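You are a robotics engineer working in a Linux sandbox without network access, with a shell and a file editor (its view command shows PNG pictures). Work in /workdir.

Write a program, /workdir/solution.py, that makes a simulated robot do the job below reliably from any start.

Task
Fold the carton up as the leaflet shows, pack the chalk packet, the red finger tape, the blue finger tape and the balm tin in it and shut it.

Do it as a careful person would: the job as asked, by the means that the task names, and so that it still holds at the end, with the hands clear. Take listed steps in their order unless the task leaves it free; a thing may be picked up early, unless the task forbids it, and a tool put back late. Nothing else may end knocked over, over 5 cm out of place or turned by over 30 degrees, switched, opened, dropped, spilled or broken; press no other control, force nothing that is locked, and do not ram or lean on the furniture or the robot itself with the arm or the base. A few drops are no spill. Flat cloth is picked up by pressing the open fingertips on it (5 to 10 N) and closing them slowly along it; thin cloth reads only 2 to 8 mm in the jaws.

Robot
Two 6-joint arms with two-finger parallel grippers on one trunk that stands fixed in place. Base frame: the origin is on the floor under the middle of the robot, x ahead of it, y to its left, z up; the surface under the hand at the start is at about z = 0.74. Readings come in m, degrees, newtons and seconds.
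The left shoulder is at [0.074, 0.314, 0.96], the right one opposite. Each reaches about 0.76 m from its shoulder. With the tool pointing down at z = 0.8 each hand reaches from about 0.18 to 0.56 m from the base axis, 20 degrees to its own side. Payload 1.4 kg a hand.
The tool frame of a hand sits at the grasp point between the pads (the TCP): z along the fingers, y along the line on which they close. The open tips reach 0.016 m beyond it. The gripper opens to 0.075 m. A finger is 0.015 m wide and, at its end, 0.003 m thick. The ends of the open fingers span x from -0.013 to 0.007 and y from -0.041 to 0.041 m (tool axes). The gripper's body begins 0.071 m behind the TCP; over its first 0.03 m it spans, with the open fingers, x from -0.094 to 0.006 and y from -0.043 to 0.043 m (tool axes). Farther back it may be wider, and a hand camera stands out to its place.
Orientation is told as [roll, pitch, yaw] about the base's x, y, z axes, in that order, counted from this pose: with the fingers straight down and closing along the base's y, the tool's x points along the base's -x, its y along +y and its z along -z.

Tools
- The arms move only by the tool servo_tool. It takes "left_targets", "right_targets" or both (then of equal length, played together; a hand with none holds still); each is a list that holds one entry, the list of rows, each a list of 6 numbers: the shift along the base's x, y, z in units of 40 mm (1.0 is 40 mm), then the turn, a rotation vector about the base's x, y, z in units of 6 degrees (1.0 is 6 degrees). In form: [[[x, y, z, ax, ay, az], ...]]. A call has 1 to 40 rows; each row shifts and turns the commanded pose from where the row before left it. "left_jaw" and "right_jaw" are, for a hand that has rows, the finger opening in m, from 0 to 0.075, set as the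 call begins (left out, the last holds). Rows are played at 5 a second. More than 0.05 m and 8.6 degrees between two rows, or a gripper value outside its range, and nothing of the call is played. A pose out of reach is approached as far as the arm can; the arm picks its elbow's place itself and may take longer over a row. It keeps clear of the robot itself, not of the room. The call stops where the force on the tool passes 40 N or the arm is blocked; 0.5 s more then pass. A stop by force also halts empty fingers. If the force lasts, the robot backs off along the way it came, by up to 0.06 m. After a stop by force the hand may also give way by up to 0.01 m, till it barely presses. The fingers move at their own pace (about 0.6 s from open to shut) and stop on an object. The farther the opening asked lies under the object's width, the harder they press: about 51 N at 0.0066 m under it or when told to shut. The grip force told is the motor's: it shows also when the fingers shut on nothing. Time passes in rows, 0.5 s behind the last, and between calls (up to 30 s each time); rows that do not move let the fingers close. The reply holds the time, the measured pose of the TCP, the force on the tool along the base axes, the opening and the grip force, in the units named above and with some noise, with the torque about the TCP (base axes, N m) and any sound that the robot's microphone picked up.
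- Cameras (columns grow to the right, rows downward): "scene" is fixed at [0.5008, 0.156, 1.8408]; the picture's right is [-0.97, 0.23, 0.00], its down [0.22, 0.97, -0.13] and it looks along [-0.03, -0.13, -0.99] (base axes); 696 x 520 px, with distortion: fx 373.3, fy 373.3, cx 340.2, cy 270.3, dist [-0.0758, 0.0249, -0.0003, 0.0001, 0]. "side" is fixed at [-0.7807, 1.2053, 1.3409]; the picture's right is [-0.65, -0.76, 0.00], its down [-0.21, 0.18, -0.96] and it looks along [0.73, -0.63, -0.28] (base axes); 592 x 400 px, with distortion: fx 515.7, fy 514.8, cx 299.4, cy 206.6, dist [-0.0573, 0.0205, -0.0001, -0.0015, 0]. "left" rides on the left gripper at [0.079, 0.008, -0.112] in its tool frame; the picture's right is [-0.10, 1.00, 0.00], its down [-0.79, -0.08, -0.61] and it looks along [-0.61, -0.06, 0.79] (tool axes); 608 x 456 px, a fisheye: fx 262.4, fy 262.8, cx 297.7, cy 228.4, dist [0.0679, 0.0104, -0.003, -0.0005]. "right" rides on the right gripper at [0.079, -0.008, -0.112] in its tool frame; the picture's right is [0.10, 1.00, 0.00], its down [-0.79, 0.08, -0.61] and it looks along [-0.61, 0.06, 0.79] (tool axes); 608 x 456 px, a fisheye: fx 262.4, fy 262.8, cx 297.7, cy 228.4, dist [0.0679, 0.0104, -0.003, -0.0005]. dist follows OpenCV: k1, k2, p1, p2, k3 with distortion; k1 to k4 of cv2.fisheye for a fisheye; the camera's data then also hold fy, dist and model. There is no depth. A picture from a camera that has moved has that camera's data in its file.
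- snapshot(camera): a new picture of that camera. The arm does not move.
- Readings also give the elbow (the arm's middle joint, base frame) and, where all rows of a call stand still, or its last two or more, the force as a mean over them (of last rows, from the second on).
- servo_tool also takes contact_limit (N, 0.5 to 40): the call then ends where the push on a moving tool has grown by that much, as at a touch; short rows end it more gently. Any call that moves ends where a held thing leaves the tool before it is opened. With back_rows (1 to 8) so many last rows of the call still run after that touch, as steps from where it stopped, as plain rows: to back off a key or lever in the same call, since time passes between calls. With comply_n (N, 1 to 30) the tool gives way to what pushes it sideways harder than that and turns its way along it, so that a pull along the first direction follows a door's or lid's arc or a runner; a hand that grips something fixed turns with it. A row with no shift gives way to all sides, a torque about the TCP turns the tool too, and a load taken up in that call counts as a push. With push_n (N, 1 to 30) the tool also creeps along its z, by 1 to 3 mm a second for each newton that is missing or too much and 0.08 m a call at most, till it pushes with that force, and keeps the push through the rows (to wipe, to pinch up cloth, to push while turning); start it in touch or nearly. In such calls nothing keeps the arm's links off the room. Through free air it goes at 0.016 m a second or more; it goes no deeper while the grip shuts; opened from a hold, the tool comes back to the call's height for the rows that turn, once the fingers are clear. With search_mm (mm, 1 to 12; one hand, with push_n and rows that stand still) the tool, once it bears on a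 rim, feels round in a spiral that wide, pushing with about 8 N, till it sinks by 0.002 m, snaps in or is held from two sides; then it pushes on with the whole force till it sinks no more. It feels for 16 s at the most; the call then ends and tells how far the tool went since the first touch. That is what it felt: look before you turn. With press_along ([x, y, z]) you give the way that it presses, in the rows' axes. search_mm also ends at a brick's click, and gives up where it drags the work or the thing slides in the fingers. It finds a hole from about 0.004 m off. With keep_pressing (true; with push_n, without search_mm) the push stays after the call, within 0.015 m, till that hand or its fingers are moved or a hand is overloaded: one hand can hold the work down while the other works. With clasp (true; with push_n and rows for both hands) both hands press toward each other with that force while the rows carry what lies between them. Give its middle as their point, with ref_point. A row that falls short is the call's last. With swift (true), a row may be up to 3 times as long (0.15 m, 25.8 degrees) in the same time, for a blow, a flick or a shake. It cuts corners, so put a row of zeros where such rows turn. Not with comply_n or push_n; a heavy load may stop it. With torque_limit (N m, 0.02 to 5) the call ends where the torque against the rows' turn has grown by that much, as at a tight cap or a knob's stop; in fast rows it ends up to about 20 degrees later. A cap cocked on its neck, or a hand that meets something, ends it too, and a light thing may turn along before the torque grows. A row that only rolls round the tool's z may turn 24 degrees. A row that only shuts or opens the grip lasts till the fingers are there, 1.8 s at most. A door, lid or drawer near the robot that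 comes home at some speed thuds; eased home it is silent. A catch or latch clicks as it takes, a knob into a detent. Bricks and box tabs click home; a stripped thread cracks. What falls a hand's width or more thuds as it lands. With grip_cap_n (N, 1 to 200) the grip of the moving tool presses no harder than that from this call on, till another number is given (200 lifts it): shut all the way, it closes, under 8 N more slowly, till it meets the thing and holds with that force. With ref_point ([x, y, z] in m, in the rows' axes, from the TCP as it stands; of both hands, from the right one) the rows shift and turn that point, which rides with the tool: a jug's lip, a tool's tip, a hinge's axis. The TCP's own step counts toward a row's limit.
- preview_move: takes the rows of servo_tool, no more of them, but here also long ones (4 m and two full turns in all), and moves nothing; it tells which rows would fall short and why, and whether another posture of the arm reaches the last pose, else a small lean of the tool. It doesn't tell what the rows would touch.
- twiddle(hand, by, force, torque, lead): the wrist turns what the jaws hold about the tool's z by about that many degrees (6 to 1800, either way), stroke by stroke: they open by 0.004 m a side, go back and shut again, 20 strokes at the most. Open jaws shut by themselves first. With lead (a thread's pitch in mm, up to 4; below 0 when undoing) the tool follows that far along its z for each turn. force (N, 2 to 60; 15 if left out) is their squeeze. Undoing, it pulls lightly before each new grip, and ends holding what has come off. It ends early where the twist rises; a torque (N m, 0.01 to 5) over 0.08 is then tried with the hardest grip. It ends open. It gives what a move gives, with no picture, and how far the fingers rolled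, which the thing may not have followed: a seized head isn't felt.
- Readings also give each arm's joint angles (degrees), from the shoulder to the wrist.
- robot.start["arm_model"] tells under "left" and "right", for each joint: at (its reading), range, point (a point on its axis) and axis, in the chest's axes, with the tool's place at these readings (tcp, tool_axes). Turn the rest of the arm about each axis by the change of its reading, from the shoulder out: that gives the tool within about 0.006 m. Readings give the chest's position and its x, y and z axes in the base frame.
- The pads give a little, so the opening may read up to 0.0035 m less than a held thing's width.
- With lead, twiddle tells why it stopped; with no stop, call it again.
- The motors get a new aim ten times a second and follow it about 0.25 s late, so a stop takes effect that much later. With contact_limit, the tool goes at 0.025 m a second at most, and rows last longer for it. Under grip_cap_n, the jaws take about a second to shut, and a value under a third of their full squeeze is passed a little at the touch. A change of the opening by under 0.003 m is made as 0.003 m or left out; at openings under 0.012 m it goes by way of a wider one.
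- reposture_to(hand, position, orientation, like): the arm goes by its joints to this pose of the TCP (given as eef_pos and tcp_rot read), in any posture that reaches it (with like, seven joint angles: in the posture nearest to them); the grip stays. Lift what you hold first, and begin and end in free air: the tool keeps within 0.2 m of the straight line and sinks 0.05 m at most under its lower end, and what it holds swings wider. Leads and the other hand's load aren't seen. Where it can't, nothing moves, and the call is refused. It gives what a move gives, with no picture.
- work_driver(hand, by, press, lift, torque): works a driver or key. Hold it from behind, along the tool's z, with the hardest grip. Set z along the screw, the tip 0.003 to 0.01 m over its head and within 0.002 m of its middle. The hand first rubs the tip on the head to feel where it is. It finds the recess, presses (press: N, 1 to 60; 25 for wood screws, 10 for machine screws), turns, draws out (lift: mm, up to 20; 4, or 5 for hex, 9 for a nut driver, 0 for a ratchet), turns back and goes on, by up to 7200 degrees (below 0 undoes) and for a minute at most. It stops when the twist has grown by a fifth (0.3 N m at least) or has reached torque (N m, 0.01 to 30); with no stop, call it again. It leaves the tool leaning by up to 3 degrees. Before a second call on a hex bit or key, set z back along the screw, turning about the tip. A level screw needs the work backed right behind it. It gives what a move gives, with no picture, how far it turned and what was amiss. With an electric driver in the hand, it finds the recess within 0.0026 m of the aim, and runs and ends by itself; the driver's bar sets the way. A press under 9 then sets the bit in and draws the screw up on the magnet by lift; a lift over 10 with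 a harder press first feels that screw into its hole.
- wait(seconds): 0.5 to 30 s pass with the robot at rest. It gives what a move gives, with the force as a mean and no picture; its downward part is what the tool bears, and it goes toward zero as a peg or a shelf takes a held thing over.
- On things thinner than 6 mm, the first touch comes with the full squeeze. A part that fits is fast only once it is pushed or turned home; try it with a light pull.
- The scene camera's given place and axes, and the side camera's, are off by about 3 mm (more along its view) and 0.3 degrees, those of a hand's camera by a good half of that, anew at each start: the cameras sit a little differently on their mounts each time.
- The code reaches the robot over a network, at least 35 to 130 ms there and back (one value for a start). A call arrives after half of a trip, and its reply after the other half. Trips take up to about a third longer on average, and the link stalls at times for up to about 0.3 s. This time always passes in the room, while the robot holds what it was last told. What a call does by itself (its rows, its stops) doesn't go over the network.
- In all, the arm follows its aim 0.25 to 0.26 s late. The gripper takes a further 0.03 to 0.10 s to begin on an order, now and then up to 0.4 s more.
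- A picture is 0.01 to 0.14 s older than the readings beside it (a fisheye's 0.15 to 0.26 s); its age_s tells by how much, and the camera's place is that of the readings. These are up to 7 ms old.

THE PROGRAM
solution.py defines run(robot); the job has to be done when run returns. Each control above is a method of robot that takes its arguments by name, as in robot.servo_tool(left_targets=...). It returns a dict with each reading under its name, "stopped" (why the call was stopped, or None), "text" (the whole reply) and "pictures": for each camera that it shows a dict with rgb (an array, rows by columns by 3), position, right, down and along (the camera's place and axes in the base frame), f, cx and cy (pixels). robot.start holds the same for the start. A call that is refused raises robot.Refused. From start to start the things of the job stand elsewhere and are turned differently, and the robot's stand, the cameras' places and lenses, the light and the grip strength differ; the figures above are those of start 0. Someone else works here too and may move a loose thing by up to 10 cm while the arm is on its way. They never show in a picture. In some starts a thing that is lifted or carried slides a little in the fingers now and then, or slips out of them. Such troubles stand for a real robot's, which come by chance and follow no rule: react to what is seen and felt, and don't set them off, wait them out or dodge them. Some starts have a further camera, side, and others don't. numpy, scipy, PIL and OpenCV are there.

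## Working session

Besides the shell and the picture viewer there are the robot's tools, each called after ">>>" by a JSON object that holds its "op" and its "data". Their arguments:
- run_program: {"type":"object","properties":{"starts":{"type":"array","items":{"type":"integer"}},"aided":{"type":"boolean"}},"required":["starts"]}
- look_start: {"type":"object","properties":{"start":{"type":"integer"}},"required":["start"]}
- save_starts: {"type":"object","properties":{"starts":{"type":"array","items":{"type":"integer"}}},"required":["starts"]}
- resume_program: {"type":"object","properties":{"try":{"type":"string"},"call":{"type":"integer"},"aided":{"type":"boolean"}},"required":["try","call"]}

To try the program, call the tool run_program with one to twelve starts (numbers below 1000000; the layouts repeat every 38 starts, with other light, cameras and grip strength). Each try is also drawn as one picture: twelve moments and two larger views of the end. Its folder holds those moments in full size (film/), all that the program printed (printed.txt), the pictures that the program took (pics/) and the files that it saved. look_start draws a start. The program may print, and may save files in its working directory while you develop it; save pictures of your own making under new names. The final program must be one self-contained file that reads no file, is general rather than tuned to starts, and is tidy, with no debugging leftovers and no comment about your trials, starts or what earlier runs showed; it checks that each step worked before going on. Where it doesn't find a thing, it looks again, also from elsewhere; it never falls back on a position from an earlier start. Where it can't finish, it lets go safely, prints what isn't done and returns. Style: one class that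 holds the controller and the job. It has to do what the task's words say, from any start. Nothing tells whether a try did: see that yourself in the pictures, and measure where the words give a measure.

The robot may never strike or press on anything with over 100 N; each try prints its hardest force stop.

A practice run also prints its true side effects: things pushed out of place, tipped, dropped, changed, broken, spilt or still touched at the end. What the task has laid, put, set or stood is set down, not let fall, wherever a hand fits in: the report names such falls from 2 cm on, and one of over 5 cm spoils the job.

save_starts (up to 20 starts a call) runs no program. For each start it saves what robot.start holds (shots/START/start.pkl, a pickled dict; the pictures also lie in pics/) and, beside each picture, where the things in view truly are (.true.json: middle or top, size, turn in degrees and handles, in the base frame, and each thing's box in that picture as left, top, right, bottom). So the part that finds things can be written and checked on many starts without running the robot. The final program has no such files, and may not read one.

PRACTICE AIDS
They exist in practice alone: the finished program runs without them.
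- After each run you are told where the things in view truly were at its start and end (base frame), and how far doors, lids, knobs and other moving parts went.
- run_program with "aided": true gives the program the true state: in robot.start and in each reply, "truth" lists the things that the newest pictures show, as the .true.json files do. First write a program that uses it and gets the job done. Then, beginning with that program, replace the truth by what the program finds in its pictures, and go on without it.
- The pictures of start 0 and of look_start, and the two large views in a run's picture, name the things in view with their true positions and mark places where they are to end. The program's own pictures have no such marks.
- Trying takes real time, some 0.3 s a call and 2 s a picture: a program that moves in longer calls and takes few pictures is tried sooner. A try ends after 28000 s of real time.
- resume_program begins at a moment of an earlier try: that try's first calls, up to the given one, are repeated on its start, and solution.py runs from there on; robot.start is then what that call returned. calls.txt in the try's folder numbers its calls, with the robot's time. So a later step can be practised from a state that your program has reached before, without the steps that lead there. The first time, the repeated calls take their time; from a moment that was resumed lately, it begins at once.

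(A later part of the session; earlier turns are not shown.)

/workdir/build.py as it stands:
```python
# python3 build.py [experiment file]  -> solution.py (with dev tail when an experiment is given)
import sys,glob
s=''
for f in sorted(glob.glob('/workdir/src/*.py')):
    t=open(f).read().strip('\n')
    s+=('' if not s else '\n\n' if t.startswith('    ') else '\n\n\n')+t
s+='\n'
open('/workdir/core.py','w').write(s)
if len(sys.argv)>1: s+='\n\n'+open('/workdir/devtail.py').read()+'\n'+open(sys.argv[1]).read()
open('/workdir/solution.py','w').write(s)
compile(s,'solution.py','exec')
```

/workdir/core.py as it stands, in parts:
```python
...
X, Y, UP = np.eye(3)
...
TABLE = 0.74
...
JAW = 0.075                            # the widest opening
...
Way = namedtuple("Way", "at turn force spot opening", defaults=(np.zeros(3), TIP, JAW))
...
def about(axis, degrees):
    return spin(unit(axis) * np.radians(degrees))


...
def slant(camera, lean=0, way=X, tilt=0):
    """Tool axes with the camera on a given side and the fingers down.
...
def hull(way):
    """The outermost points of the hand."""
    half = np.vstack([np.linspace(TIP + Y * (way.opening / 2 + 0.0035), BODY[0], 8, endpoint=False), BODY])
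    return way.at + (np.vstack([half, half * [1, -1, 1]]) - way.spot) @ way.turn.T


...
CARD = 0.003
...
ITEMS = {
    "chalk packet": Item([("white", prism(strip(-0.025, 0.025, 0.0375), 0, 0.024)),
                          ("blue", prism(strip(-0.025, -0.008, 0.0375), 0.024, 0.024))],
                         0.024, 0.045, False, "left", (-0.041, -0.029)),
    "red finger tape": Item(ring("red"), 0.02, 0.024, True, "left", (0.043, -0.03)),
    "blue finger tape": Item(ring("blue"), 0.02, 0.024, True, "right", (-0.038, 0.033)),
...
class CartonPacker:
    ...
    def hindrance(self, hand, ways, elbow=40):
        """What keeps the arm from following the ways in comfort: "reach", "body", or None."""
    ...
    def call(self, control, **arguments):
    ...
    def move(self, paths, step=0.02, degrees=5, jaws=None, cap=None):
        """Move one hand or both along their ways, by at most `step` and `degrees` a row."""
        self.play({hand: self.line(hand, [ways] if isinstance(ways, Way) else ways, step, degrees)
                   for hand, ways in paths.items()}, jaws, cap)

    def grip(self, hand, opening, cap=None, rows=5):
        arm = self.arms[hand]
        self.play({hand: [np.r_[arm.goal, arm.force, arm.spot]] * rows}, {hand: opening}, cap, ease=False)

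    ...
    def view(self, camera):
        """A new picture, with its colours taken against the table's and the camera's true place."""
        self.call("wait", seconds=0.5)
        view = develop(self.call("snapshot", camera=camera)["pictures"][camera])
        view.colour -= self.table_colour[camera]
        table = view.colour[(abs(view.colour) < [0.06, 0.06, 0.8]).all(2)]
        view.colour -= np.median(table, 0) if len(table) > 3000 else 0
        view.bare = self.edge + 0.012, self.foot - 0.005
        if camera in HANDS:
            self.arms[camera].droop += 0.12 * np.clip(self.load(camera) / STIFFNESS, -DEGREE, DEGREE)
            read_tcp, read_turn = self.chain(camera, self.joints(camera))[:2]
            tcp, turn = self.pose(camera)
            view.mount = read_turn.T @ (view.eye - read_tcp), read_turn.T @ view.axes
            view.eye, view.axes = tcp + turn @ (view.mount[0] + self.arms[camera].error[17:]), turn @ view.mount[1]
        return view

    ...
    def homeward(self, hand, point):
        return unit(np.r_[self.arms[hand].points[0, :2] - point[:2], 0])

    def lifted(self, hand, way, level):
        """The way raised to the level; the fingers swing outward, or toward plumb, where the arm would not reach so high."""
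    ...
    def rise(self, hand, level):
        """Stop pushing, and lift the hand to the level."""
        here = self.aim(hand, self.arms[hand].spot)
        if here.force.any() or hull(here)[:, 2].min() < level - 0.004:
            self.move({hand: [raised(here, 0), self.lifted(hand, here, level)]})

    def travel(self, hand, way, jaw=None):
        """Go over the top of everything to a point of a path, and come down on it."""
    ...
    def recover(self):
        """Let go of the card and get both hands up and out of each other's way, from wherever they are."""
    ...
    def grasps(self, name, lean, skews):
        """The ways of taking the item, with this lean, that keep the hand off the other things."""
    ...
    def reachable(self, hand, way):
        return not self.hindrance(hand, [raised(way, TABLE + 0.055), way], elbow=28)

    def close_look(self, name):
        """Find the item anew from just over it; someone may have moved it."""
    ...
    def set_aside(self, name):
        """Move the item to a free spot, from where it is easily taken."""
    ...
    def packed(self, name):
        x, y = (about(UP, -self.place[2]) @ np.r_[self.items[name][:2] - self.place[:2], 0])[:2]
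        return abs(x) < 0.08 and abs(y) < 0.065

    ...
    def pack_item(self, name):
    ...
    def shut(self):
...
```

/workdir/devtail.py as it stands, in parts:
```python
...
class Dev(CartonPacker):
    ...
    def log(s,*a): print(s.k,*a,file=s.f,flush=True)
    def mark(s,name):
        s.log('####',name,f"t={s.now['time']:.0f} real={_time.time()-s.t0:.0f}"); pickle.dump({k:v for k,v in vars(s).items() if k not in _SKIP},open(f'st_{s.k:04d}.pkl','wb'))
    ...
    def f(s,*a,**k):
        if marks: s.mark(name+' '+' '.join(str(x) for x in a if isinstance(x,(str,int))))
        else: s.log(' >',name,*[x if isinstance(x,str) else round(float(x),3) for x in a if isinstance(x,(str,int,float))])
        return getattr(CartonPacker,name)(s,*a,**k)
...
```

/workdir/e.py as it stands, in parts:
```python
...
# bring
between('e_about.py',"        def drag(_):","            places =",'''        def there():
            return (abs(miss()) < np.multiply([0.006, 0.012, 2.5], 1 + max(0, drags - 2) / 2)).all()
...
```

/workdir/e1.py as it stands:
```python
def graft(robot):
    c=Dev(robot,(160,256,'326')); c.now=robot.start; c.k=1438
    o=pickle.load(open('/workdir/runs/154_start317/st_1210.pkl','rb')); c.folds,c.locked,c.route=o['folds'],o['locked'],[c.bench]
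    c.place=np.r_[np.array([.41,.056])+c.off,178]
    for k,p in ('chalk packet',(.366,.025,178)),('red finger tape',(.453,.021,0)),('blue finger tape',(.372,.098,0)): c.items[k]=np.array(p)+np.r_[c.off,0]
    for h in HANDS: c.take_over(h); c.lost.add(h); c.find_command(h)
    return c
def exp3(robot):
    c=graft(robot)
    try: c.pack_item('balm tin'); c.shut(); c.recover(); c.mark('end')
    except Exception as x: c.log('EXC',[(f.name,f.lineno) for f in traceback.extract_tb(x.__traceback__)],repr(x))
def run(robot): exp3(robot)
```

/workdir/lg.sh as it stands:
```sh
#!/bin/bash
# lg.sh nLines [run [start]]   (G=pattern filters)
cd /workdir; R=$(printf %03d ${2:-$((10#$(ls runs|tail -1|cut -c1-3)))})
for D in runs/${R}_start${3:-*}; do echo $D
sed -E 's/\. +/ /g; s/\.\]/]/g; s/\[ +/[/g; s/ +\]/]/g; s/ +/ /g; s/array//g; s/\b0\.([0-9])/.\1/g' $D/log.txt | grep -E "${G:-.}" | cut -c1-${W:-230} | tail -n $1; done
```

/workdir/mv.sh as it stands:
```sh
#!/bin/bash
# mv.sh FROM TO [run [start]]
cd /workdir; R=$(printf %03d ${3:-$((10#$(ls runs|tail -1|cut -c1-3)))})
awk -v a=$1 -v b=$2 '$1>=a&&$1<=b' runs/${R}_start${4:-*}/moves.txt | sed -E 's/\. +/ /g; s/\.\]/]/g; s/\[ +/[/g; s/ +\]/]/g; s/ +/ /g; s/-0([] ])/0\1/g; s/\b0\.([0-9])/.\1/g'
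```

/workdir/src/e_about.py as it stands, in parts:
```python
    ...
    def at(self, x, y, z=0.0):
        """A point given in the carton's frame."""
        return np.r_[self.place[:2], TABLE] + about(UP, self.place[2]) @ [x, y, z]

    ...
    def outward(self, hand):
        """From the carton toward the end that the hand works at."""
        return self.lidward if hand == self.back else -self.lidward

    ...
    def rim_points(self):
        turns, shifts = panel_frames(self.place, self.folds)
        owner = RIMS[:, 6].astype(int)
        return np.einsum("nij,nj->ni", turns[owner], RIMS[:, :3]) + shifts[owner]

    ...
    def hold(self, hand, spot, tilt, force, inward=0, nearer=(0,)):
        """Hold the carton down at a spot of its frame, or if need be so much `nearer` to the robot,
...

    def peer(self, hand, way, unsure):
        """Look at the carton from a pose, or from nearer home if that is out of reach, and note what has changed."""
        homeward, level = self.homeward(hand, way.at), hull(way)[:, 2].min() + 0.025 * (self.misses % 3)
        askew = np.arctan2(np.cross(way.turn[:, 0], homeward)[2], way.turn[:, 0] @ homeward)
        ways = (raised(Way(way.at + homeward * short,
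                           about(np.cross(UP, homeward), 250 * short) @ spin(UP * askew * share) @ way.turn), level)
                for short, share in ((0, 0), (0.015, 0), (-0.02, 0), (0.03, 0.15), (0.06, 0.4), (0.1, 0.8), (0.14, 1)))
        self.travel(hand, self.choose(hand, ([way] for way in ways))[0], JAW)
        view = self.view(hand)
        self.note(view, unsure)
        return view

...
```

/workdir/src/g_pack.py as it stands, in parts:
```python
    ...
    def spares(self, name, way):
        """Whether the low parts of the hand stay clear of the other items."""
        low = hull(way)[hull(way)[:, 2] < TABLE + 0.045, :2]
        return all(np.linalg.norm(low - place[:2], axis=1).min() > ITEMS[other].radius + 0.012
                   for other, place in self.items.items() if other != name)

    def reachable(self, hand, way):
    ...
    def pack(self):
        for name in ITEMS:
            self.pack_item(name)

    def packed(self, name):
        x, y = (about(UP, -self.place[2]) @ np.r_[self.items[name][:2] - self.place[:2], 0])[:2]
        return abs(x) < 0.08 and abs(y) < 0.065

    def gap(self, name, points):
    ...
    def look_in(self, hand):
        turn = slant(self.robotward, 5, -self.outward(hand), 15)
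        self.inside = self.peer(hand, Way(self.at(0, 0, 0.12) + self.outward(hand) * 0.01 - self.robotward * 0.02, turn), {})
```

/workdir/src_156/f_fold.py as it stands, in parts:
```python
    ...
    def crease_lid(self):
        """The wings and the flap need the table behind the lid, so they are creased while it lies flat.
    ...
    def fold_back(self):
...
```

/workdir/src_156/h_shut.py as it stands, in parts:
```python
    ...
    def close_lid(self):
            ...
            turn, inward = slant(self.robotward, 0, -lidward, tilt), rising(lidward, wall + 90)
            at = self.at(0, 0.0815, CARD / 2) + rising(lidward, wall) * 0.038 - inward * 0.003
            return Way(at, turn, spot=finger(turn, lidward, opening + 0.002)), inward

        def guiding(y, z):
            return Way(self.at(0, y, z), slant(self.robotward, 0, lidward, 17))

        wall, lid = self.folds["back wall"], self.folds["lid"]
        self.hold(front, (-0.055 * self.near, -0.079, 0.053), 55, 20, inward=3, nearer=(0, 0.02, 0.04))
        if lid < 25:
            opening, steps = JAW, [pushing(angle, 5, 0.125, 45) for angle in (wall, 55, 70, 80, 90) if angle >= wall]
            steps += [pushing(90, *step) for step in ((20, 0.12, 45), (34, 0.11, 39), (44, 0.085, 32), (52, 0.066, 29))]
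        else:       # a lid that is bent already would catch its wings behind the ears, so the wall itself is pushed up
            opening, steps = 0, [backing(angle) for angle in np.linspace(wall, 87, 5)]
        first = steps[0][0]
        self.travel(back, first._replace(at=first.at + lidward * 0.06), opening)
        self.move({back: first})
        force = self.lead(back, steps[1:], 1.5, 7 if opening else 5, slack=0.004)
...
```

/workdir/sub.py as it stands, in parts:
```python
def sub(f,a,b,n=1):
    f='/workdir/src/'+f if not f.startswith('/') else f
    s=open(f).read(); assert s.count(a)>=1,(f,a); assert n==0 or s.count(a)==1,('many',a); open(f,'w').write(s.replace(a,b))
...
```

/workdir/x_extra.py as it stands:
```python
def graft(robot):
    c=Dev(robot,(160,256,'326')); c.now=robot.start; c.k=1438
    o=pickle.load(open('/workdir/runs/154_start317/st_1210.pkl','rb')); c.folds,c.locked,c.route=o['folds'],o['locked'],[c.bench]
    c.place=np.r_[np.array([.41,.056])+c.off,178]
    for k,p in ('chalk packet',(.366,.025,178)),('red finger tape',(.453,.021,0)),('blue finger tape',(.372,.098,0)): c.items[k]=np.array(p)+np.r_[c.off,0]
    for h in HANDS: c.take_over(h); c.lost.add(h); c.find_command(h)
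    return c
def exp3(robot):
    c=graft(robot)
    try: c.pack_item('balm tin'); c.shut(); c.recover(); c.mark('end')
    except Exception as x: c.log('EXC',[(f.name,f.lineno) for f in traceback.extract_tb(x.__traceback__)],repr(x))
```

>>> {"op": "resume_program", "data": {"try": "157_start326", "call": 1438, "aided": true}}

```text
start 326: the program ran to its end; ended at 1760 s after 360 calls; force stops 0; side effects: none; picture: runs/161_start326/film.png
truly, at the start (base frame, m): carton middle [0.446, -0.018, 0.741], turned 168.0 degrees; chalk packet middle [0.375, 0.365, 0.752], turned 114.0 degrees; carton inside top [0.446, -0.02, 0.743], turned 168.0 degrees; finger tape middle [0.585, 0.295, 0.75], turned -139.0 degrees; finger tape middle [0.6, -0.28, 0.75], turned 64.0 degrees; balm tin middle [0.668, -0.381, 0.75], turned -23.0 degrees; carton right front ear middle [0.351, 0.113, 0.741], turned to -0.0 degrees (shut 90.0, open 0.0); carton right side middle [0.328, 0.008, 0.741], turned to 0.0 degrees (shut 90.0, open 0.0); carton lid flap middle [0.381, -0.315, 0.741], turned to 0.0 degrees (shut 90.0, open 0.0); carton front wall middle [0.469, 0.086, 0.741], turned to -0.0 degrees (shut 90.0, open 0.0); carton wall top middle [0.475, 0.113, 0.741], turned to -0.0 degrees (shut 90.0, open 0.0); carton inner wall middle [0.481, 0.14, 0.741], turned to -0.0 degrees (shut 90.0, open 0.0); carton right back ear middle [0.305, -0.095, 0.741], turned to 0.0 degrees (shut 90.0, open 0.0); carton right lid wing middle [0.292, -0.2, 0.741], turned to 0.0 degrees (shut 90.0, open 0.0); carton lid middle [0.401, -0.22, 0.741], turned to 0.0 degrees (shut 90.0, open 0.0); carton back wall middle [0.423, -0.122, 0.741], turned to -0.0 degrees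 (shut 90.0, open 0.0)
truly, at the end (base frame, m): carton middle [0.41, 0.051, 0.741], turned 178.0 degrees; chalk packet middle [0.365, 0.021, 0.755], turned 177.0 degrees; carton inside top [0.41, 0.05, 0.743], turned 178.0 degrees; finger tape middle [0.452, 0.018, 0.753], turned 130.0 degrees; finger tape middle [0.371, 0.095, 0.753], turned 150.0 degrees; balm tin middle [0.45, 0.094, 0.753], turned 70.0 degrees; carton right front ear middle [0.346, 0.132, 0.766], turned to 89.6 degrees (shut 90.0, open 0.0); carton wall top middle [0.413, 0.13, 0.79], turned to 91.7 degrees (shut 90.0, open 0.0); carton front wall middle [0.413, 0.133, 0.766], turned to 89.4 degrees (shut 90.0, open 0.0); carton inner wall middle [0.413, 0.126, 0.766], turned to 87.5 degrees (shut 90.0, open 0.0); carton lid flap middle [0.413, 0.121, 0.764], turned to 84.9 degrees (shut 90.0, open 0.0); carton right side middle [0.314, 0.055, 0.766], turned to 90.3 degrees (shut 90.0, open 0.0); carton left front ear middle [0.48, 0.127, 0.766], turned to 89.6 degrees (shut 90.0, open 0.0); carton right lid wing middle [0.318, 0.05, 0.768], turned to 90.5 degrees (shut 90.0, open 0.0); carton lid middle [0.41, 0.044, 0.787], turned to 94.8 degrees (shut 90.0, open 0.0); carton right back ear middle [0.338, -0.024, 0.766], turned to 89.5 degrees (shut 90.0, open 0.0)
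truly, parts that move: carton right front ear turns from 90 (shut) to 0 (open) degrees: -0 at the start, -71.3 to 166 on the way, 89.6 at the end; carton right side turns from 90 (shut) to 0 (open) degrees: 0 at the start, 0 to 158.5 on the way, 90.3 at the end; carton lid flap turns from 90 (shut) to 0 (open) degrees: 0 at the start, 0 to 112.6 on the way, 84.9 at the end; carton front wall turns from 90 (shut) to 0 (open) degrees: -0 at the start, -0.4 to 90.7 on the way, 89.4 at the end; carton wall top turns from 90 (shut) to 0 (open) degrees: -0 at the start, -0 to 97.7 on the way, 91.7 at the end; carton inner wall turns from 90 (shut) to 0 (open) degrees: -0 at the start, -0 to 109.8 on the way, 87.5 at the end; carton right back ear turns from 90 (shut) to 0 (open) degrees: 0 at the start, -71.3 to 169.6 on the way, 89.5 at the end; carton right lid wing turns from 90 (shut) to 0 (open) degrees: 0 at the start, 0 to 172 on the way, 90.5 at the end
```

```bash
cd /workdir && cp good_156.py solution.py; ./lg.sh 60 161 | grep -v "~" | cut -c1-170 | head -30
```

```text
runs/161_start326
1467 !! STOP stopped in row 12 (right hand): the arm was blocked; the commanded pose is now the measured one
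1479 !! STOP stopped in row 8 (right hand): the arm was blocked; the commanded pose is now the measured one
1484 !! STOP stopped in row 5 (right hand): the arm was blocked; the commanded pose is now the measured one
1491 ri [.417 .055] 177.3 q=.70 e=[2.2 -.4 -.7]
1491 item balm .81 [.46 .1 0] [0] e=[5 2] z=.753 tilt=0
1491 #### shut t=1565 real=36
1503 le [.416 .052] 177.5 q=.74 e=[1.1 -3.8 -.5]
1503 > close_lid
1718 > press_lid
1739 le [.415 .049] 177.6 q=.92 e=[.5 -2.6 -.4] bw=88 l=86/87 f=85/91
1739 > press_lid
1756 le [.415 .049] 177.5 q=.92 e=[.7 -2.8 -.5] bw=88 l=86/87 f=85/91
1756 > press_lid
1773 le [.415 .049] 177.3 q=.91 e=[-0 -2.6 -.7] bw=87 l=88/88 f=85/90
1773 > press_lid
1783 !! STOP stopped in row 11 (right hand): the arm was blocked; the commanded pose is now the measured one
1794 le [.415 .048] 177.5 q=.80 e=[0 -3.2 -.5] bw=86 l=96/95
1798 #### end t=1760 real=282
```

```bash
cd /workdir && head -12 runs/161_start326/log.txt | cut -c1-150; ./mv.sh 1452 1490 161 | cut -c1-120; grep -A3 "^1467 " runs/161_start326/texts.txt | cut -c1-260; grep -iE "slip|drop|fell|fall" runs/157_start326/*.txt runs/157_start326/*.json 2>/dev/null | head -3 | cut -c1-200
```

```text
1440 #### pack_item balm tin t=1511 real=1
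1445   ri [0.415 0.058] 177.6 q=0.80 e=[ 0.5  2.6 -0.4]
1445    item balm 0.00 None [] 
1454    item balm 0.81 [ 0.672 -0.381  0.   ] [0] e=[-1.  0.] z=0.75 tilt=0
1456  > carry balm tin 0.025
1467 !! STOP stopped in row 12 (right hand): the arm was blocked; the commanded pose is now the measured one
1479 !! STOP stopped in row 8 (right hand): the arm was blocked; the commanded pose is now the measured one
1484 !! STOP stopped in row 5 (right hand): the arm was blocked; the commanded pose is now the measured one
1491   ri [0.417 0.055] 177.3 q=0.70 e=[ 2.2 -0.4 -0.7]
1491    item balm 0.81 [0.46 0.1  0.  ] [0] e=[5. 2.] z=0.753 tilt=0
1491 #### shut  t=1565 real=36
1503   le [0.416 0.052] 177.5 q=0.74 e=[ 1.1 -3.8 -0.5]
1452 r [-236 425 94] err [-.7 .4 3.8] dr [0 0 0] F [1 0 -1] w 74.9 g .1
1458 r [-274 427 53] err [-1.3 1.3 3.3] dr [0 0 0] F [0 0 0] w 74.9 g .0
1460 r [-276 427 11] err [1.1 1.6 5.2] dr [0 0 0] F [1 0 -1] w 74.9 g .2
1462 r [-271 426 0] err [-3.4 2.1 -6.2] dr [0 1 0] F [-1 0 -1] w 74.9 g .1
1463 r [-271 427 0] err [-3.6 1.9 -6.5] dr [0 1 0] F [-1 0 -1] w 47.5 g 13.9
1465 r [-269 426 19] err [-5.5 2.5 -11.3] dr [0 2 0] F [-1 0 2] w 47.5 g 13.0
1469 r [-273 428 174] err [-1.3 .6 -8.1] dr [0 1 0] F [3 -1 -4] w 47.5 g 13.3
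1472 r [-38 -30 210] err [0 -3.2 -.5] dr [0 0 0] F [0 0 0] w 46.9 g 10.3
1474 r [-36 -32 78] err [-2 -1.4 .5] dr [0 1 0] F [0 0 -1] w 46.9 g 10.3
1476 r [-36 -33 10] err [-1.6 -.1 1.6] dr [0 0 0] F [0 0 -1] w 46.9 g 10.3
1477 r [-37 -34 10] err [-.7 .9 1.5] dr [1 0 0] F [0 0 -1] w 58.1 g .2
1481 r [-38 -33 68] err [-.2 .1 -2.5] dr [0 0 0] F [1 1 -3] w 58.1 g .0
1486 r [-36 -32 72] err [-1.9 -.5 -4.7] dr [0 1 0] F [1 1 -3] w 58.1 g .0
1489 r [-19 9 117] err [-1 .6 -2.6] dr [0 0 1] F [0 0 1] w 74.9 g .2
1467 servo_tool time: 1539.3
left_eef_pos: [0.2781, 0.3402, 0.8981]
left_tcp_rot: [-0.2, -0.2, 2.5]
left_wrist_force: [-0.1, -0.9, 0.0]
```

```bash
cd /workdir && cat >> x_extra.py <<'E'
def drop(c,name,xy,z,lean=20):
    hand=ITEMS[name].hand; c.close_look(name)
    take=next(w for l in (8,17,26,35,44) for w in c.grasps(name,l,[0]) if c.reachable(hand,w) and w.turn[:,0]@c.homeward(hand,w.at)>(.8 if not c.packed(name) else -1))
    c.travel(hand,take,JAW); c.grip(hand,0,cap=14,rows=7); c.rise(hand,TABLE+.03)
    p=np.r_[xy,TABLE+z]; w=c.lifted(hand,Way(np.r_[xy,TABLE],slant(c.homeward(hand,p),lean)),TABLE+z)
    c.travel(hand,w); c.move({hand:w._replace(at=w.at+[-.01,.05,0])},step=.03,jaws={hand:JAW},cap=200)
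    c.astray[name]=p+[0,.02,0]; del c.items[name]; c.call('wait',seconds=2); c.call('snapshot',camera=hand)
    c.log('DROPPED',xy,[(t['centre'],t['tilt']) for t in c.truth if t['name'] in name])
def exp4(robot):
    c=graft(robot); name='balm tin'
    try:
        c.close_look(name); c.set_aside(name)
        for xy in (.55,-.12),(.44,-.15),(.48,-.04),(.41,.03):
            drop(c,name,xy,.19); c.pack_item(name)
        c.shut(); c.recover(); c.mark('end')
    except Exception as x: c.log('EXC',[(f.name,f.lineno) for f in traceback.extract_tb(x.__traceback__)],repr(x))
    c.call('snapshot',camera='scene')
E
cat x_extra.py > e1.py; echo "def run(robot): exp4(robot)" >> e1.py; python3 build.py e1.py
```

```text
(no output)
```

>>> {"op": "resume_program", "data": {"try": "157_start326", "call": 1438, "aided": true}}

```text
start 326: the program ran to its end; ended at 1564 s after 53 calls; force stops 0; side effects: kit balm is still touched; picture: runs/162_start326/film.png
truly, at the start (base frame, m): carton middle [0.446, -0.018, 0.741], turned 168.0 degrees; chalk packet middle [0.375, 0.365, 0.752], turned 114.0 degrees; carton inside top [0.446, -0.02, 0.743], turned 168.0 degrees; finger tape middle [0.585, 0.295, 0.75], turned -139.0 degrees; finger tape middle [0.6, -0.28, 0.75], turned 64.0 degrees; balm tin middle [0.668, -0.381, 0.75], turned -23.0 degrees; carton right front ear middle [0.351, 0.113, 0.741], turned to -0.0 degrees (shut 90.0, open 0.0); carton right side middle [0.328, 0.008, 0.741], turned to 0.0 degrees (shut 90.0, open 0.0); carton lid flap middle [0.381, -0.315, 0.741], turned to 0.0 degrees (shut 90.0, open 0.0); carton front wall middle [0.469, 0.086, 0.741], turned to -0.0 degrees (shut 90.0, open 0.0); carton wall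 top middle [0.475, 0.113, 0.741], turned to -0.0 degrees (shut 90.0, open 0.0); carton inner wall middle [0.481, 0.14, 0.741], turned to -0.0 degrees (shut 90.0, open 0.0); carton right back ear middle [0.305, -0.095, 0.741], turned to 0.0 degrees (shut 90.0, open 0.0); carton right lid wing middle [0.292, -0.2, 0.741], turned to 0.0 degrees (shut 90.0, open 0.0); carton lid middle [0.401, -0.22, 0.741], turned to 0.0 degrees (shut 90.0, open 0.0); carton back wall middle [0.423, -0.122, 0.741], turned to -0.0 degrees (shut 90.0, open 0.0)
truly, at the end (base frame, m): carton middle [0.41, 0.056, 0.741], turned 178.0 degrees; chalk packet middle [0.366, 0.025, 0.755], turned 178.0 degrees; carton inside top [0.41, 0.054, 0.743], turned 178.0 degrees; finger tape middle [0.453, 0.021, 0.753], turned 130.0 degrees; finger tape middle [0.372, 0.098, 0.753], turned 150.0 degrees; balm tin middle [0.549, -0.121, 0.929], turned 6.0 degrees; carton left lid wing middle [0.494, -0.127, 0.827], turned to 93.5 degrees (shut 90.0, open 0.0); carton lid flap middle [0.401, -0.199, 0.871], turned to 49.6 degrees (shut 90.0, open 0.0); carton lid middle [0.403, -0.131, 0.81], turned to -1.5 degrees (shut 90.0, open 0.0); carton left back ear middle [0.476, -0.027, 0.766], turned to 86.3 degrees (shut 90.0, open 0.0); carton back wall middle [0.406, -0.046, 0.755], turned to 33.9 degrees (shut 90.0, open 0.0); carton left side middle [0.507, 0.052, 0.766], turned to 90.1 degrees (shut 90.0, open 0.0); carton right lid wing middle [0.312, -0.12, 0.827], turned to 90.5 degrees (shut 90.0, open 0.0); leaflet middle [0.729, 0.011, 0.873], turned -90.0 degrees; carton wall top middle [0.413, 0.134, 0.791], turned to 89.5 degrees (shut 90.0, open 0.0); carton front wall middle [0.413,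 0.137, 0.766], turned to 89.4 degrees (shut 90.0, open 0.0)
truly, parts that move: carton right front ear turns from 90 (shut) to 0 (open) degrees: -0 at the start, -0 to 89.6 on the way, 89.6 at the end; carton right side turns from 90 (shut) to 0 (open) degrees: 0 at the start, 0 to 90.3 on the way, 90.3 at the end; carton lid flap turns from 90 (shut) to 0 (open) degrees: 0 at the start, 0 to 49.6 on the way, 49.6 at the end; carton front wall turns from 90 (shut) to 0 (open) degrees: -0 at the start, -0 to 89.4 on the way, 89.4 at the end; carton wall top turns from 90 (shut) to 0 (open) degrees: -0 at the start, -0 to 89.5 on the way, 89.5 at the end; carton inner wall turns from 90 (shut) to 0 (open) degrees: -0 at the start, -0 to 89.7 on the way, 89.7 at the end; carton right back ear turns from 90 (shut) to 0 (open) degrees: 0 at the start, 0 to 91.4 on the way, 91.4 at the end; carton right lid wing turns from 90 (shut) to 0 (open) degrees: 0 at the start, 0 to 90.5 on the way, 90.5 at the end
```

```bash
cd /workdir && cp good_156.py solution.py; G='^[^~]*$' ./lg.sh 200 162 | grep -v "blocked" | cut -c1-200 | head -70
```

```text
runs/162_start326
1449 item balm .81 [.672 -.382 0] [0] e=[-1 -1] z=.75 tilt=0
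1449 > set_aside balm tin
1451 > carry balm tin
1478 item balm .82 [.581 -.375 0] [0] e=[-3 0] z=.75 tilt=0
1490 EXC [('exp4', 2158), ('drop', 2150), ('move', 697), ('line', 691)] Fault('the right hand cannot reach [.54 -.07 .93]')
```

```bash
cd /workdir && sed -i 's/c.move({hand:w._replace(at=w.at+\[-.01,.05,0\])},step=.03/c.move({hand:c.lifted(hand,Way(np.r_[xy[0]-.005,xy[1]+.05,TABLE],w.turn),TABLE+z-.01)},step=.03/' x_extra.py; cat x_extra.py > e1.py; echo "def run(robot): exp4(robot)" >> e1.py; python3 build.py e1.py
```

```text
(no output)
```

>>> {"op": "resume_program", "data": {"try": "157_start326", "call": 1438, "aided": true}}

```text
start 326: the program ran to its end; ended at 2536 s after 1101 calls; force stops 0; side effects: kit balm was dropped, not set down; balm tin was let fall 14 cm into its place; picture: runs/163_start326/film.png
truly, at the start (base frame, m): carton middle [0.446, -0.018, 0.741], turned 168.0 degrees; chalk packet middle [0.375, 0.365, 0.752], turned 114.0 degrees; carton inside top [0.446, -0.02, 0.743], turned 168.0 degrees; finger tape middle [0.585, 0.295, 0.75], turned -139.0 degrees; finger tape middle [0.6, -0.28, 0.75], turned 64.0 degrees; balm tin middle [0.668, -0.381, 0.75], turned -23.0 degrees; carton right front ear middle [0.351, 0.113, 0.741], turned to -0.0 degrees (shut 90.0, open 0.0); carton right side middle [0.328, 0.008, 0.741], turned to 0.0 degrees (shut 90.0, open 0.0); carton lid flap middle [0.381, -0.315, 0.741], turned to 0.0 degrees (shut 90.0, open 0.0); carton front wall middle [0.469, 0.086, 0.741], turned to -0.0 degrees (shut 90.0, open 0.0); carton wall top middle [0.475, 0.113, 0.741], turned to -0.0 degrees (shut 90.0, open 0.0); carton inner wall middle [0.481, 0.14, 0.741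], turned to -0.0 degrees (shut 90.0, open 0.0); carton right back ear middle [0.305, -0.095, 0.741], turned to 0.0 degrees (shut 90.0, open 0.0); carton right lid wing middle [0.292, -0.2, 0.741], turned to 0.0 degrees (shut 90.0, open 0.0); carton lid middle [0.401, -0.22, 0.741], turned to 0.0 degrees (shut 90.0, open 0.0); carton back wall middle [0.423, -0.122, 0.741], turned to -0.0 degrees (shut 90.0, open 0.0)
truly, at the end (base frame, m): carton middle [0.412, 0.059, 0.741], turned 178.0 degrees; chalk packet middle [0.367, 0.028, 0.755], turned 177.0 degrees; carton inside top [0.412, 0.057, 0.743], turned 178.0 degrees; finger tape middle [0.454, 0.024, 0.753], turned 130.0 degrees; finger tape middle [0.374, 0.101, 0.753], turned 150.0 degrees; balm tin middle [0.395, 0.026, 0.777], turned -88.0 degrees; carton lid flap middle [0.4, -0.238, 0.759], turned to 49.5 degrees (shut 90.0, open 0.0); carton right lid wing middle [0.311, -0.148, 0.762], turned to 90.5 degrees (shut 90.0, open 0.0); carton wall top middle [0.415, 0.137, 0.791], turned to 89.6 degrees (shut 90.0, open 0.0); carton front wall middle [0.415, 0.14, 0.766], turned to 89.4 degrees (shut 90.0, open 0.0); carton lid middle [0.403, -0.148, 0.743], turned to -0.3 degrees (shut 90.0, open 0.0); carton inner wall middle [0.415, 0.133, 0.766], turned to 89.6 degrees (shut 90.0, open 0.0); carton right side middle [0.315, 0.063, 0.766], turned to 90.3 degrees (shut 90.0, open 0.0); carton left lid wing middle [0.5, -0.155, 0.761], turned to 74.2 degrees (shut 90.0, open 0.0); carton back wall middle [0.407, -0.048, 0.742], turned to 0.8 degrees (shut 90.0, open 0.0); carton right back ear middle [0.34, -0.016, 0.766], turned to 91.3 degrees (shut 90.0, open 0.0)
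truly, parts that move: carton right front ear turns from 90 (shut) to 0 (open) degrees: -0 at the start, -0 to 89.6 on the way, 89.6 at the end; carton right side turns from 90 (shut) to 0 (open) degrees: 0 at the start, 0 to 90.3 on the way, 90.3 at the end; carton lid flap turns from 90 (shut) to 0 (open) degrees: 0 at the start, 0 to 49.6 on the way, 49.5 at the end; carton front wall turns from 90 (shut) to 0 (open) degrees: -0 at the start, -0 to 89.4 on the way, 89.4 at the end; carton wall top turns from 90 (shut) to 0 (open) degrees: -0 at the start, -0 to 89.6 on the way, 89.6 at the end; carton inner wall turns from 90 (shut) to 0 (open) degrees: -0 at the start, -0 to 89.7 on the way, 89.6 at the end; carton right back ear turns from 90 (shut) to 0 (open) degrees: 0 at the start, 0 to 91.4 on the way, 91.3 at the end; carton right lid wing turns from 90 (shut) to 0 (open) degrees: 0 at the start, 0 to 90.5 on the way, 90.5 at the end
Trying again: the balm tin is not to be seen from close by
Trying again: the balm tin is not to be seen from close by
Trying again: the balm tin is not to be seen from close by
Trying again: the balm tin is not to be seen from close by
Trying again: the balm tin is not to be seen from close by
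Trying again: the balm tin is not to be seen from close by
Trying again: the balm tin is not to be seen from close by
Trying again: the balm tin is not to be seen from close by
Trying again: the balm tin is not to be seen from close by
```

```bash
cd /workdir && cp good_156.py solution.py; G='^[^~]*$' ./lg.sh 300 163 | grep -v "blocked" | cut -c1-200 | head -75
```

```text
runs/163_start326
1449 item balm .81 [.672 -.382 0] [0] e=[-1 -1] z=.75 tilt=0
1449 > set_aside balm tin
1451 > carry balm tin
1478 item balm .82 [.583 -.376 0] [0] e=[-1 -1] z=.75 tilt=0
1492 SOUND heard: thud
1494 DROPPED (.55, -.12) [([.564, -.117, .75], 0)]
1494 #### pack_item balm tin t=1568 real=41
1501 ri [.414 .059] 177.7 q=.88 e=[-.9 3.4 -.3]
1501 item balm .00 None [] 
1501 > search balm tin
1501 > look_around balm tin
1510 item balm .64 [.573 -.118 0] [0] e=[4 -1] z=.75 tilt=0
1519 item balm .81 [.57 -.118 0] [0] e=[1 -1] z=.75 tilt=0
1529 item balm .77 [.569 -.115 0] [0] e=[-0 2] z=.75 tilt=0
1532 > carry balm tin .025
1562 ri [.416 .057] 177.1 q=.82 e=[1.6 .9 -.9]
1562 item balm .81 [.455 .087 0] [0] e=[4 2] z=.753 tilt=0
1569 item balm .80 [.453 .089 0] [0] e=[2 4] z=.753 tilt=0
1591 DROPPED (.44, -.15) [([.434, -.145, .754], 1)]
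1591 #### pack_item balm tin t=1660 real=111
1598 ri [.414 .061] 177.4 q=.65 e=[-1.4 4.2 -.6] bw=34/2
1598 item balm .00 None [] 
1598 > search balm tin
1598 > look_around balm tin
1607 item balm .81 [.44 -.147 0] [0] e=[1 -1] z=.754 tilt=1
1616 item balm .81 [.442 -.145 0] [0] e=[3 1] z=.754 tilt=1
1622 > carry balm tin .025
1652 ri [.418 .057] 178.0 q=.51 e=[2.8 .3 -0] bw=33/4
1652 item balm .81 [.459 .088 0] [0] e=[5 1] z=.753 tilt=0
1659 item balm .81 [.456 .091 0] [0] e=[2 4] z=.753 tilt=0
1679 SOUND heard: thud
1681 DROPPED (.48, -.04) [([.464, -.088, .754], 180)]
1681 #### pack_item balm tin t=1743 real=175
1688 ri [.416 .06] 176.9 q=.67 e=[-.1 1.3 -.1] bw=33/1
1688 item balm .00 None [] 
1688 > search balm tin
1688 > look_around balm tin
1695 item balm .88 [.477 -.089 0] [2] e=[8 -1] z=.754 tilt=180
1704 item balm .91 [.471 -.087 0] [2] e=[2 1] z=.754 tilt=180
1710 > carry balm tin .025
1719 !! STOP stopped in row 8 (right hand): the held thing left the tool; the commanded pose is now the measured one
1730 ri [.415 .059] 176.9 q=.56 e=[-.9 .5 -1.1] bw=33/0
1730 item balm .00 None [] 
1730 > search balm tin
1730 > look_around balm tin
1737 item balm .91 [.478 -.087 0] [2] e=[4 -1] z=.753 tilt=180
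1744 item balm .91 [.477 -.087 0] [2] e=[3 -1] z=.753 tilt=180
1749 > carry balm tin .025
1758 !! STOP stopped in row 9 (right hand): the held thing left the tool; the commanded pose is now the measured one
1769 ri [.419 .059] 177.7 q=.47 e=[1.9 .4 -.3] bw=32/0
1769 item balm .00 None [] 
1769 > search balm tin
1769 > look_around balm tin
1776 item balm .91 [.48 -.086 0] [2] e=[5 1] z=.753 tilt=180
1783 item balm .92 [.48 -.086 0] [2] e=[5 1] z=.753 tilt=180
1789 > carry balm tin .025
1819 ri [.419 .059] 176.9 q=.63 e=[1.9 .6 -1.1] bw=32/1
1819 item balm .89 [.463 .084 0] [2] e=[6 2] z=.753 tilt=180
1826 item balm .84 [.461 .089 0] [2] e=[4 7] z=.753 tilt=180
1846 SOUND heard: thud
1848 DROPPED (.41, .03) [([.395, .026, .777], 180)]
1848 #### pack_item balm tin t=1891 real=284
1853 ri [.416 .06] 177.2 q=.58 e=[-.2 1.2 -.8] bw=32/1
1853 item balm .00 None [] 
1853 > search balm tin
1853 > look_around balm tin
1858 item balm .00 None [] 
1863 item balm .00 None [] 
1868 item balm .67 [.42 .017 0] [2] e=[21 -9] z=.777 tilt=180
1873 item balm .00 None [] 
1873 > search balm tin
1873 > look_around balm tin
1878 item balm .00 None [] 
1883 item balm .00 None [] 
```

```bash
cd /workdir && sed -n '/def crease_lid/,$p' src/f_fold.py; sed -n '50,90p' src/h_shut.py
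```

```text
    def crease_lid(self):
        """The wings and the flap need the table behind the lid, so they are creased while it lies flat.

        The wings get a second look, as one that has been brushed outward would catch on its side.
        """
        for sign in -self.near, self.near:
            self.crease_wing(sign)
        self.bring_back()
        self.crease_flap()
        for sign in self.near, -self.near:
            self.crease_wing(sign, 86)
            self.bring_back()

    def crease_wing(self, sign, least=88.5):
        hand, wing = self.back, f"{SIDE_NAMES[sign]} wing"
        unsure = {wing: (40, 110)} if self.folds[wing] > 17 else {}

        def act(attempt):
            angle = self.folds[wing]
            if angle < 17:
                unsure[wing] = 0, angle + 45
                self.withdraw(self.front)
                self.start_fold(hand, self.crease(wing, (0, 0.22), self.lidward), angle, attempt)
            else:
                unsure[wing] = 10, 110
                self.hold(self.front, (0, 0.16, CARD), 30, 22)
                self.swing(hand, self.crease(wing, (0, 0.245), self.lidward), min(angle, 75), 168, 14, 10 * (angle > 70))

        self.fold(f"the lid's {wing} does not stay up", lambda: self.look(hand, (0.05 * sign, 0.27), self.lidward, unsure, 22),
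                  lambda: self.folds[wing] > least, act, 10)

    def crease_flap(self):
        """The flap is left short of square: its spring against the front wall is what keeps the lid shut."""
        hand, end, unsure = self.back, 112, {}

        def act(attempt):
            nonlocal end
            crease, angle = self.crease("flap", (0, 0), self.robotward), self.folds["flap"]
            if angle < 17:
                unsure["flap"] = 0, angle + 40
                self.withdraw(self.front)
                self.start_fold(hand, crease, angle, attempt)
            else:
                unsure["flap"] = 10, 90
                end = min(140, end + (56 - angle) / 0.6 * (angle > 38))
                self.hold(self.front, (0, 0.195, CARD), 30, 22)
                self.swing(hand, crease, angle, end, tilts=[35], leans=(0, 12), opening=0.04)

        self.fold("the flap does not stay up", lambda: self.look(hand, (0.05 * self.near, 0.3), self.robotward, unsure),
                  lambda: self.folds["flap"] > 49, act, 10)

    def fold_back(self):
        unsure = {}

        def act(_):
            self.hold(self.front, (0, -0.01, CARD), 20, 22)
            if self.folds["back wall"] < 10:
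                unsure["back wall"] = 0, 30
                self.lift_lid()
            else:
                unsure["back wall"] = 6, 60
                self.push_back_wall()

        turn = slant(self.robotward, 0, -self.lidward, 20)
        self.persist("the back wall does not come up",
                     lambda: self.peer(self.back, Way(self.at(0.07 * self.near, 0.3, 0.17), turn), unsure),
                     lambda: self.folds["back wall"] > 28, act, 6)

    def lift_lid(self):
        """Lift the lid by its near wing, so that it stays high enough for a finger to get under it."""
        hand, lidward, turn = self.back, self.lidward, slant(self.lidward)

        def way(angle, force=0):
            at = self.at(0.09 * self.near, 0.0815, CARD / 2) + rising(lidward, angle) * 0.12 + rising(lidward, angle + 90) * 0.018
            return Way(at, turn, force * (rising(lidward, angle + 90) * 2.5 + rising(lidward, angle) * 2))

        self.travel(hand, way(self.folds["back wall"]), 0.04)
        self.grip(hand, 0, cap=10)
        self.move({hand: [way(angle, 1) for angle in np.arange(8, 61, 8.5)]}, step=0.01)
        self.move({hand: [way(angle) for angle in (50, 40, 30)]}, step=0.01)
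        self.grip(hand, 0.04, cap=200)
        self.move({hand: Way(way(30).at + 0.07 * UP - 0.03 * lidward, turn)})

    def on_lid(self, wall, lid, distance):
        """A point of the lid's outside and the way to push there, with the back wall and the lid at these angles."""
        inward = rising(self.lidward, wall + lid + 90)
        return (self.at(0, 0.0815, CARD / 2) + rising(self.lidward, wall) * 0.049
                + rising(self.lidward, wall + lid) * distance - inward * 0.002), inward

    def push_back_wall(self):
        """Push the lid up from below till the back wall stands, and hold it so till the crease has set."""
        hand, lidward = self.back, self.lidward
        turn = slant(self.robotward, 0, -lidward, 45)
        spot = finger(turn, lidward, JAW)
        under = self.on_lid(self.folds["back wall"], self.folds["lid"], 0.153)[0]
        under[2] = max(TABLE + 0.006, under[2] - 0.028)
        self.travel(hand, Way(under + lidward * 0.04, turn, spot=spot), JAW)
        self.move({hand: Way(under - lidward * 0.018, turn, spot=spot)}, step=0.015)
        steps = [self.on_lid(angle, 5, 0.128) for angle in (*range(15, 86, 10), 93)]
        self.lead(hand, [(Way(at, turn, spot=spot), inward) for at, inward in steps], 1.5, 5)
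        self.call("wait", seconds=15)
        self.move({hand: [Way(self.on_lid(angle, 0, 0.128)[0], turn, spot=spot) for angle in range(80, 29, -10)]}, step=0.01)
        self.move({hand: Way(self.at(0, 0.32, 0.1), turn, spot=spot)})
        self.folds["back wall"] = 42
            opening, steps = 0, [backing(angle) for angle in np.linspace(wall, 87, 5)]
        first = steps[0][0]
        self.travel(back, first._replace(at=first.at + lidward * 0.06), opening)
        self.move({back: first})
        force = self.lead(back, steps[1:], 1.5, 7 if opening else 5, slack=0.004)
        if not opening:
            for opening, tilt, share in (0.025, 56, 0.8), (0.05, 56, 0.7), (JAW, 54, 0.7), (JAW, 42, 0.4):
                self.move({back: backing(87, opening, tilt)[0]._replace(force=-share * force * lidward)}, jaws={back: opening})
            force = 1.5
        steps = [pushing(90, 60, 0.064, 33)] + [pushing(90, 64.5, 0.064, 32)] * 3
        force = self.lead(back, steps, force, 8, slack=0.003)
        way, inward = steps[-1]
        if (way.at - self.place_of(back, way.spot)) @ inward > 0.011:
            raise Fault("the lid is caught")
        post = raised(self.aim(front), 0)
        self.move({front: [post, post._replace(at=post.at - lidward * 0.04 + UP * 0.012), guiding(-0.115, 0.078)]}, step=0.01)
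        push = self.lead(front, [(guiding(y, z), lidward) for y, z in (
            (-0.098, 0.078), (-0.09, 0.075), (-0.082, 0.071), (-0.076, 0.068), (-0.07, 0.066))], 0, 6, slack=0.002)
        for lid, z in (68, 0.058), (71, 0.055), (76, 0.055), (80, 0.055):
            self.move({front: guiding(-0.07, z)._replace(force=lidward * push)}, step=0.005)
            force = self.lead(back, [pushing(90, lid, 0.064, 32)], force, 14, slack=0.002)
        self.move({front: [guiding(-0.07, 0.06), guiding(-0.12, 0.065), guiding(-0.15, 0.09)]}, step=0.01)
        self.rise(back, TABLE + 0.085)
        self.folds.update({"back wall": 88, "lid": 84})

    def press_lid(self):
        """Press the lid home near its front edge."""
        hand, turn = self.back, slant(self.robotward, 0, -self.lidward, 25)
        self.withdraw(self.front)
        self.travel(hand, Way(self.at(0, -0.035, 0.055 + 0.12 * cos(self.folds["lid"] - 4)), turn), 0)
        self.move({hand: Way(self.at(0, -0.035, 0.053), turn, -8 * UP)}, step=0.006)
        self.rise(hand, TABLE + 0.12)


def run(robot):
    CartonPacker(robot).work()
```

```bash
cd /workdir && cat > ed.py <<'E'
from sub import *
sub('g_pack.py','''        """Whether the low parts of the hand stay clear of the other items."""
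        low = hull(way)[hull(way)[:, 2] < TABLE + 0.045, :2]
        return all(np.linalg.norm(low - place[:2], axis=1).min() > ITEMS[other].radius + 0.012
                   for other, place in self.items.items() if other != name)
''','''        """Whether the low parts of the hand stay clear of the other items, and of card that stands up."""
        low, card = hull(way)[hull(way)[:, 2] < TABLE + 0.045, :2], self.rim_points()
        return (np.linalg.norm(low[:, None] - card[card[:, 2] > TABLE + 0.02, :2], axis=2).min(initial=1) > 0.009
                and all(np.linalg.norm(low - place[:2], axis=1).min() > ITEMS[other].radius + 0.012
                        for other, place in self.items.items() if other != name))
''')
sub('g_pack.py','''        for name in ITEMS:
            self.pack_item(name)
''','''        for name in ITEMS:
            self.pack_item(name)
        if self.astray and self.folds["back wall"] < 28:        # flattened by a thing that has fallen on the lid
            if self.folds["back wall"] < 10:
                self.crease_lid()
            self.fold_back()
''')
sub('g_pack.py','''        self.inside = self.peer(hand, Way(self.at(0, 0, 0.12) + self.outward(hand) * 0.01 - self.robotward * 0.02, turn), {})''',
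'''        way = Way(self.at(0, 0, 0.12) + self.outward(hand) * 0.01 - self.robotward * 0.02, turn)
        self.inside = self.peer(hand, way, {"back wall": (0, 60)} if self.astray else {})''')
sub('f_fold.py','''        hand, end, unsure = self.back, 112, {}
''','''        hand, end = self.back, 112
        unsure = {"flap": (10, 90)} if self.folds["flap"] > 17 else {}
''')
sub('f_fold.py','''            self.hold(self.front, (0, -0.01, CARD), 20, 22)
            if self.folds["back wall"] < 10:''','''            if any(map(self.packed, self.items)):
                self.hold_front_wall()
            else:
                self.hold(self.front, (0, -0.01, CARD), 20, 22)
            if self.folds["back wall"] < 10:''')
sub('h_shut.py','''        self.hold(front, (-0.055 * self.near, -0.079, 0.053), 55, 20, inward=3, nearer=(0, 0.02, 0.04))
''','''        self.hold_front_wall()
''')
sub('e_about.py','''    def peer(self, hand, way, unsure):''','''    def hold_front_wall(self):
        self.hold(self.front, (-0.055 * self.near, -0.079, 0.053), 55, 20, inward=3, nearer=(0, 0.02, 0.04))

    def peer(self, hand, way, unsure):''')
E
python3 ed.py && cat >> x_extra.py <<'E'
def stand(c,name,xy,a):
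    item=ITEMS[name]; hand=item.hand; c.close_look(name)
    take=next(w for l in (44,35) for w in c.grasps(name,l,[0]) if c.reachable(hand,w))
    c.travel(hand,take,JAW); c.grip(hand,0,cap=14,rows=7); c.rise(hand,TABLE+.19)
    puts=[Way(np.r_[xy,TABLE+.028],slant(about(UP,a)@c.homeward(hand,np.r_[xy,0]),l)) for l in (-36,-28) for a in a]
    put=next(w for w in puts if not c.hindrance(hand,[w],25))
    c.move({hand:c.lifted(hand,put,TABLE+.17)}); c.move({hand:put},step=.01); c.grip(hand,JAW,cap=200); c.rise(hand,TABLE+.16)
    c.astray[name]=np.r_[xy,.9]+[0,-.03,0]; del c.items[name]; c.call('snapshot',camera=hand)
    c.log('STOOD',xy,[(t['centre'],t['tilt']) for t in c.truth if t['name'] in name])
def exp5(robot):
    c=graft(robot); name='balm tin'
    try:
        c.close_look(name); c.set_aside(name)
        drop(c,name,(.48,-.04),.19); c.pack(); c.shut(); c.recover(); c.mark('end')
    except Exception as x: c.log('EXC',[(f.name,f.lineno) for f in traceback.extract_tb(x.__traceback__)],repr(x))
    c.call('snapshot',camera='scene')
E
cat x_extra.py > e1.py; echo "def run(robot): exp5(robot)" >> e1.py; python3 build.py e1.py
```

```text
(no output)
```

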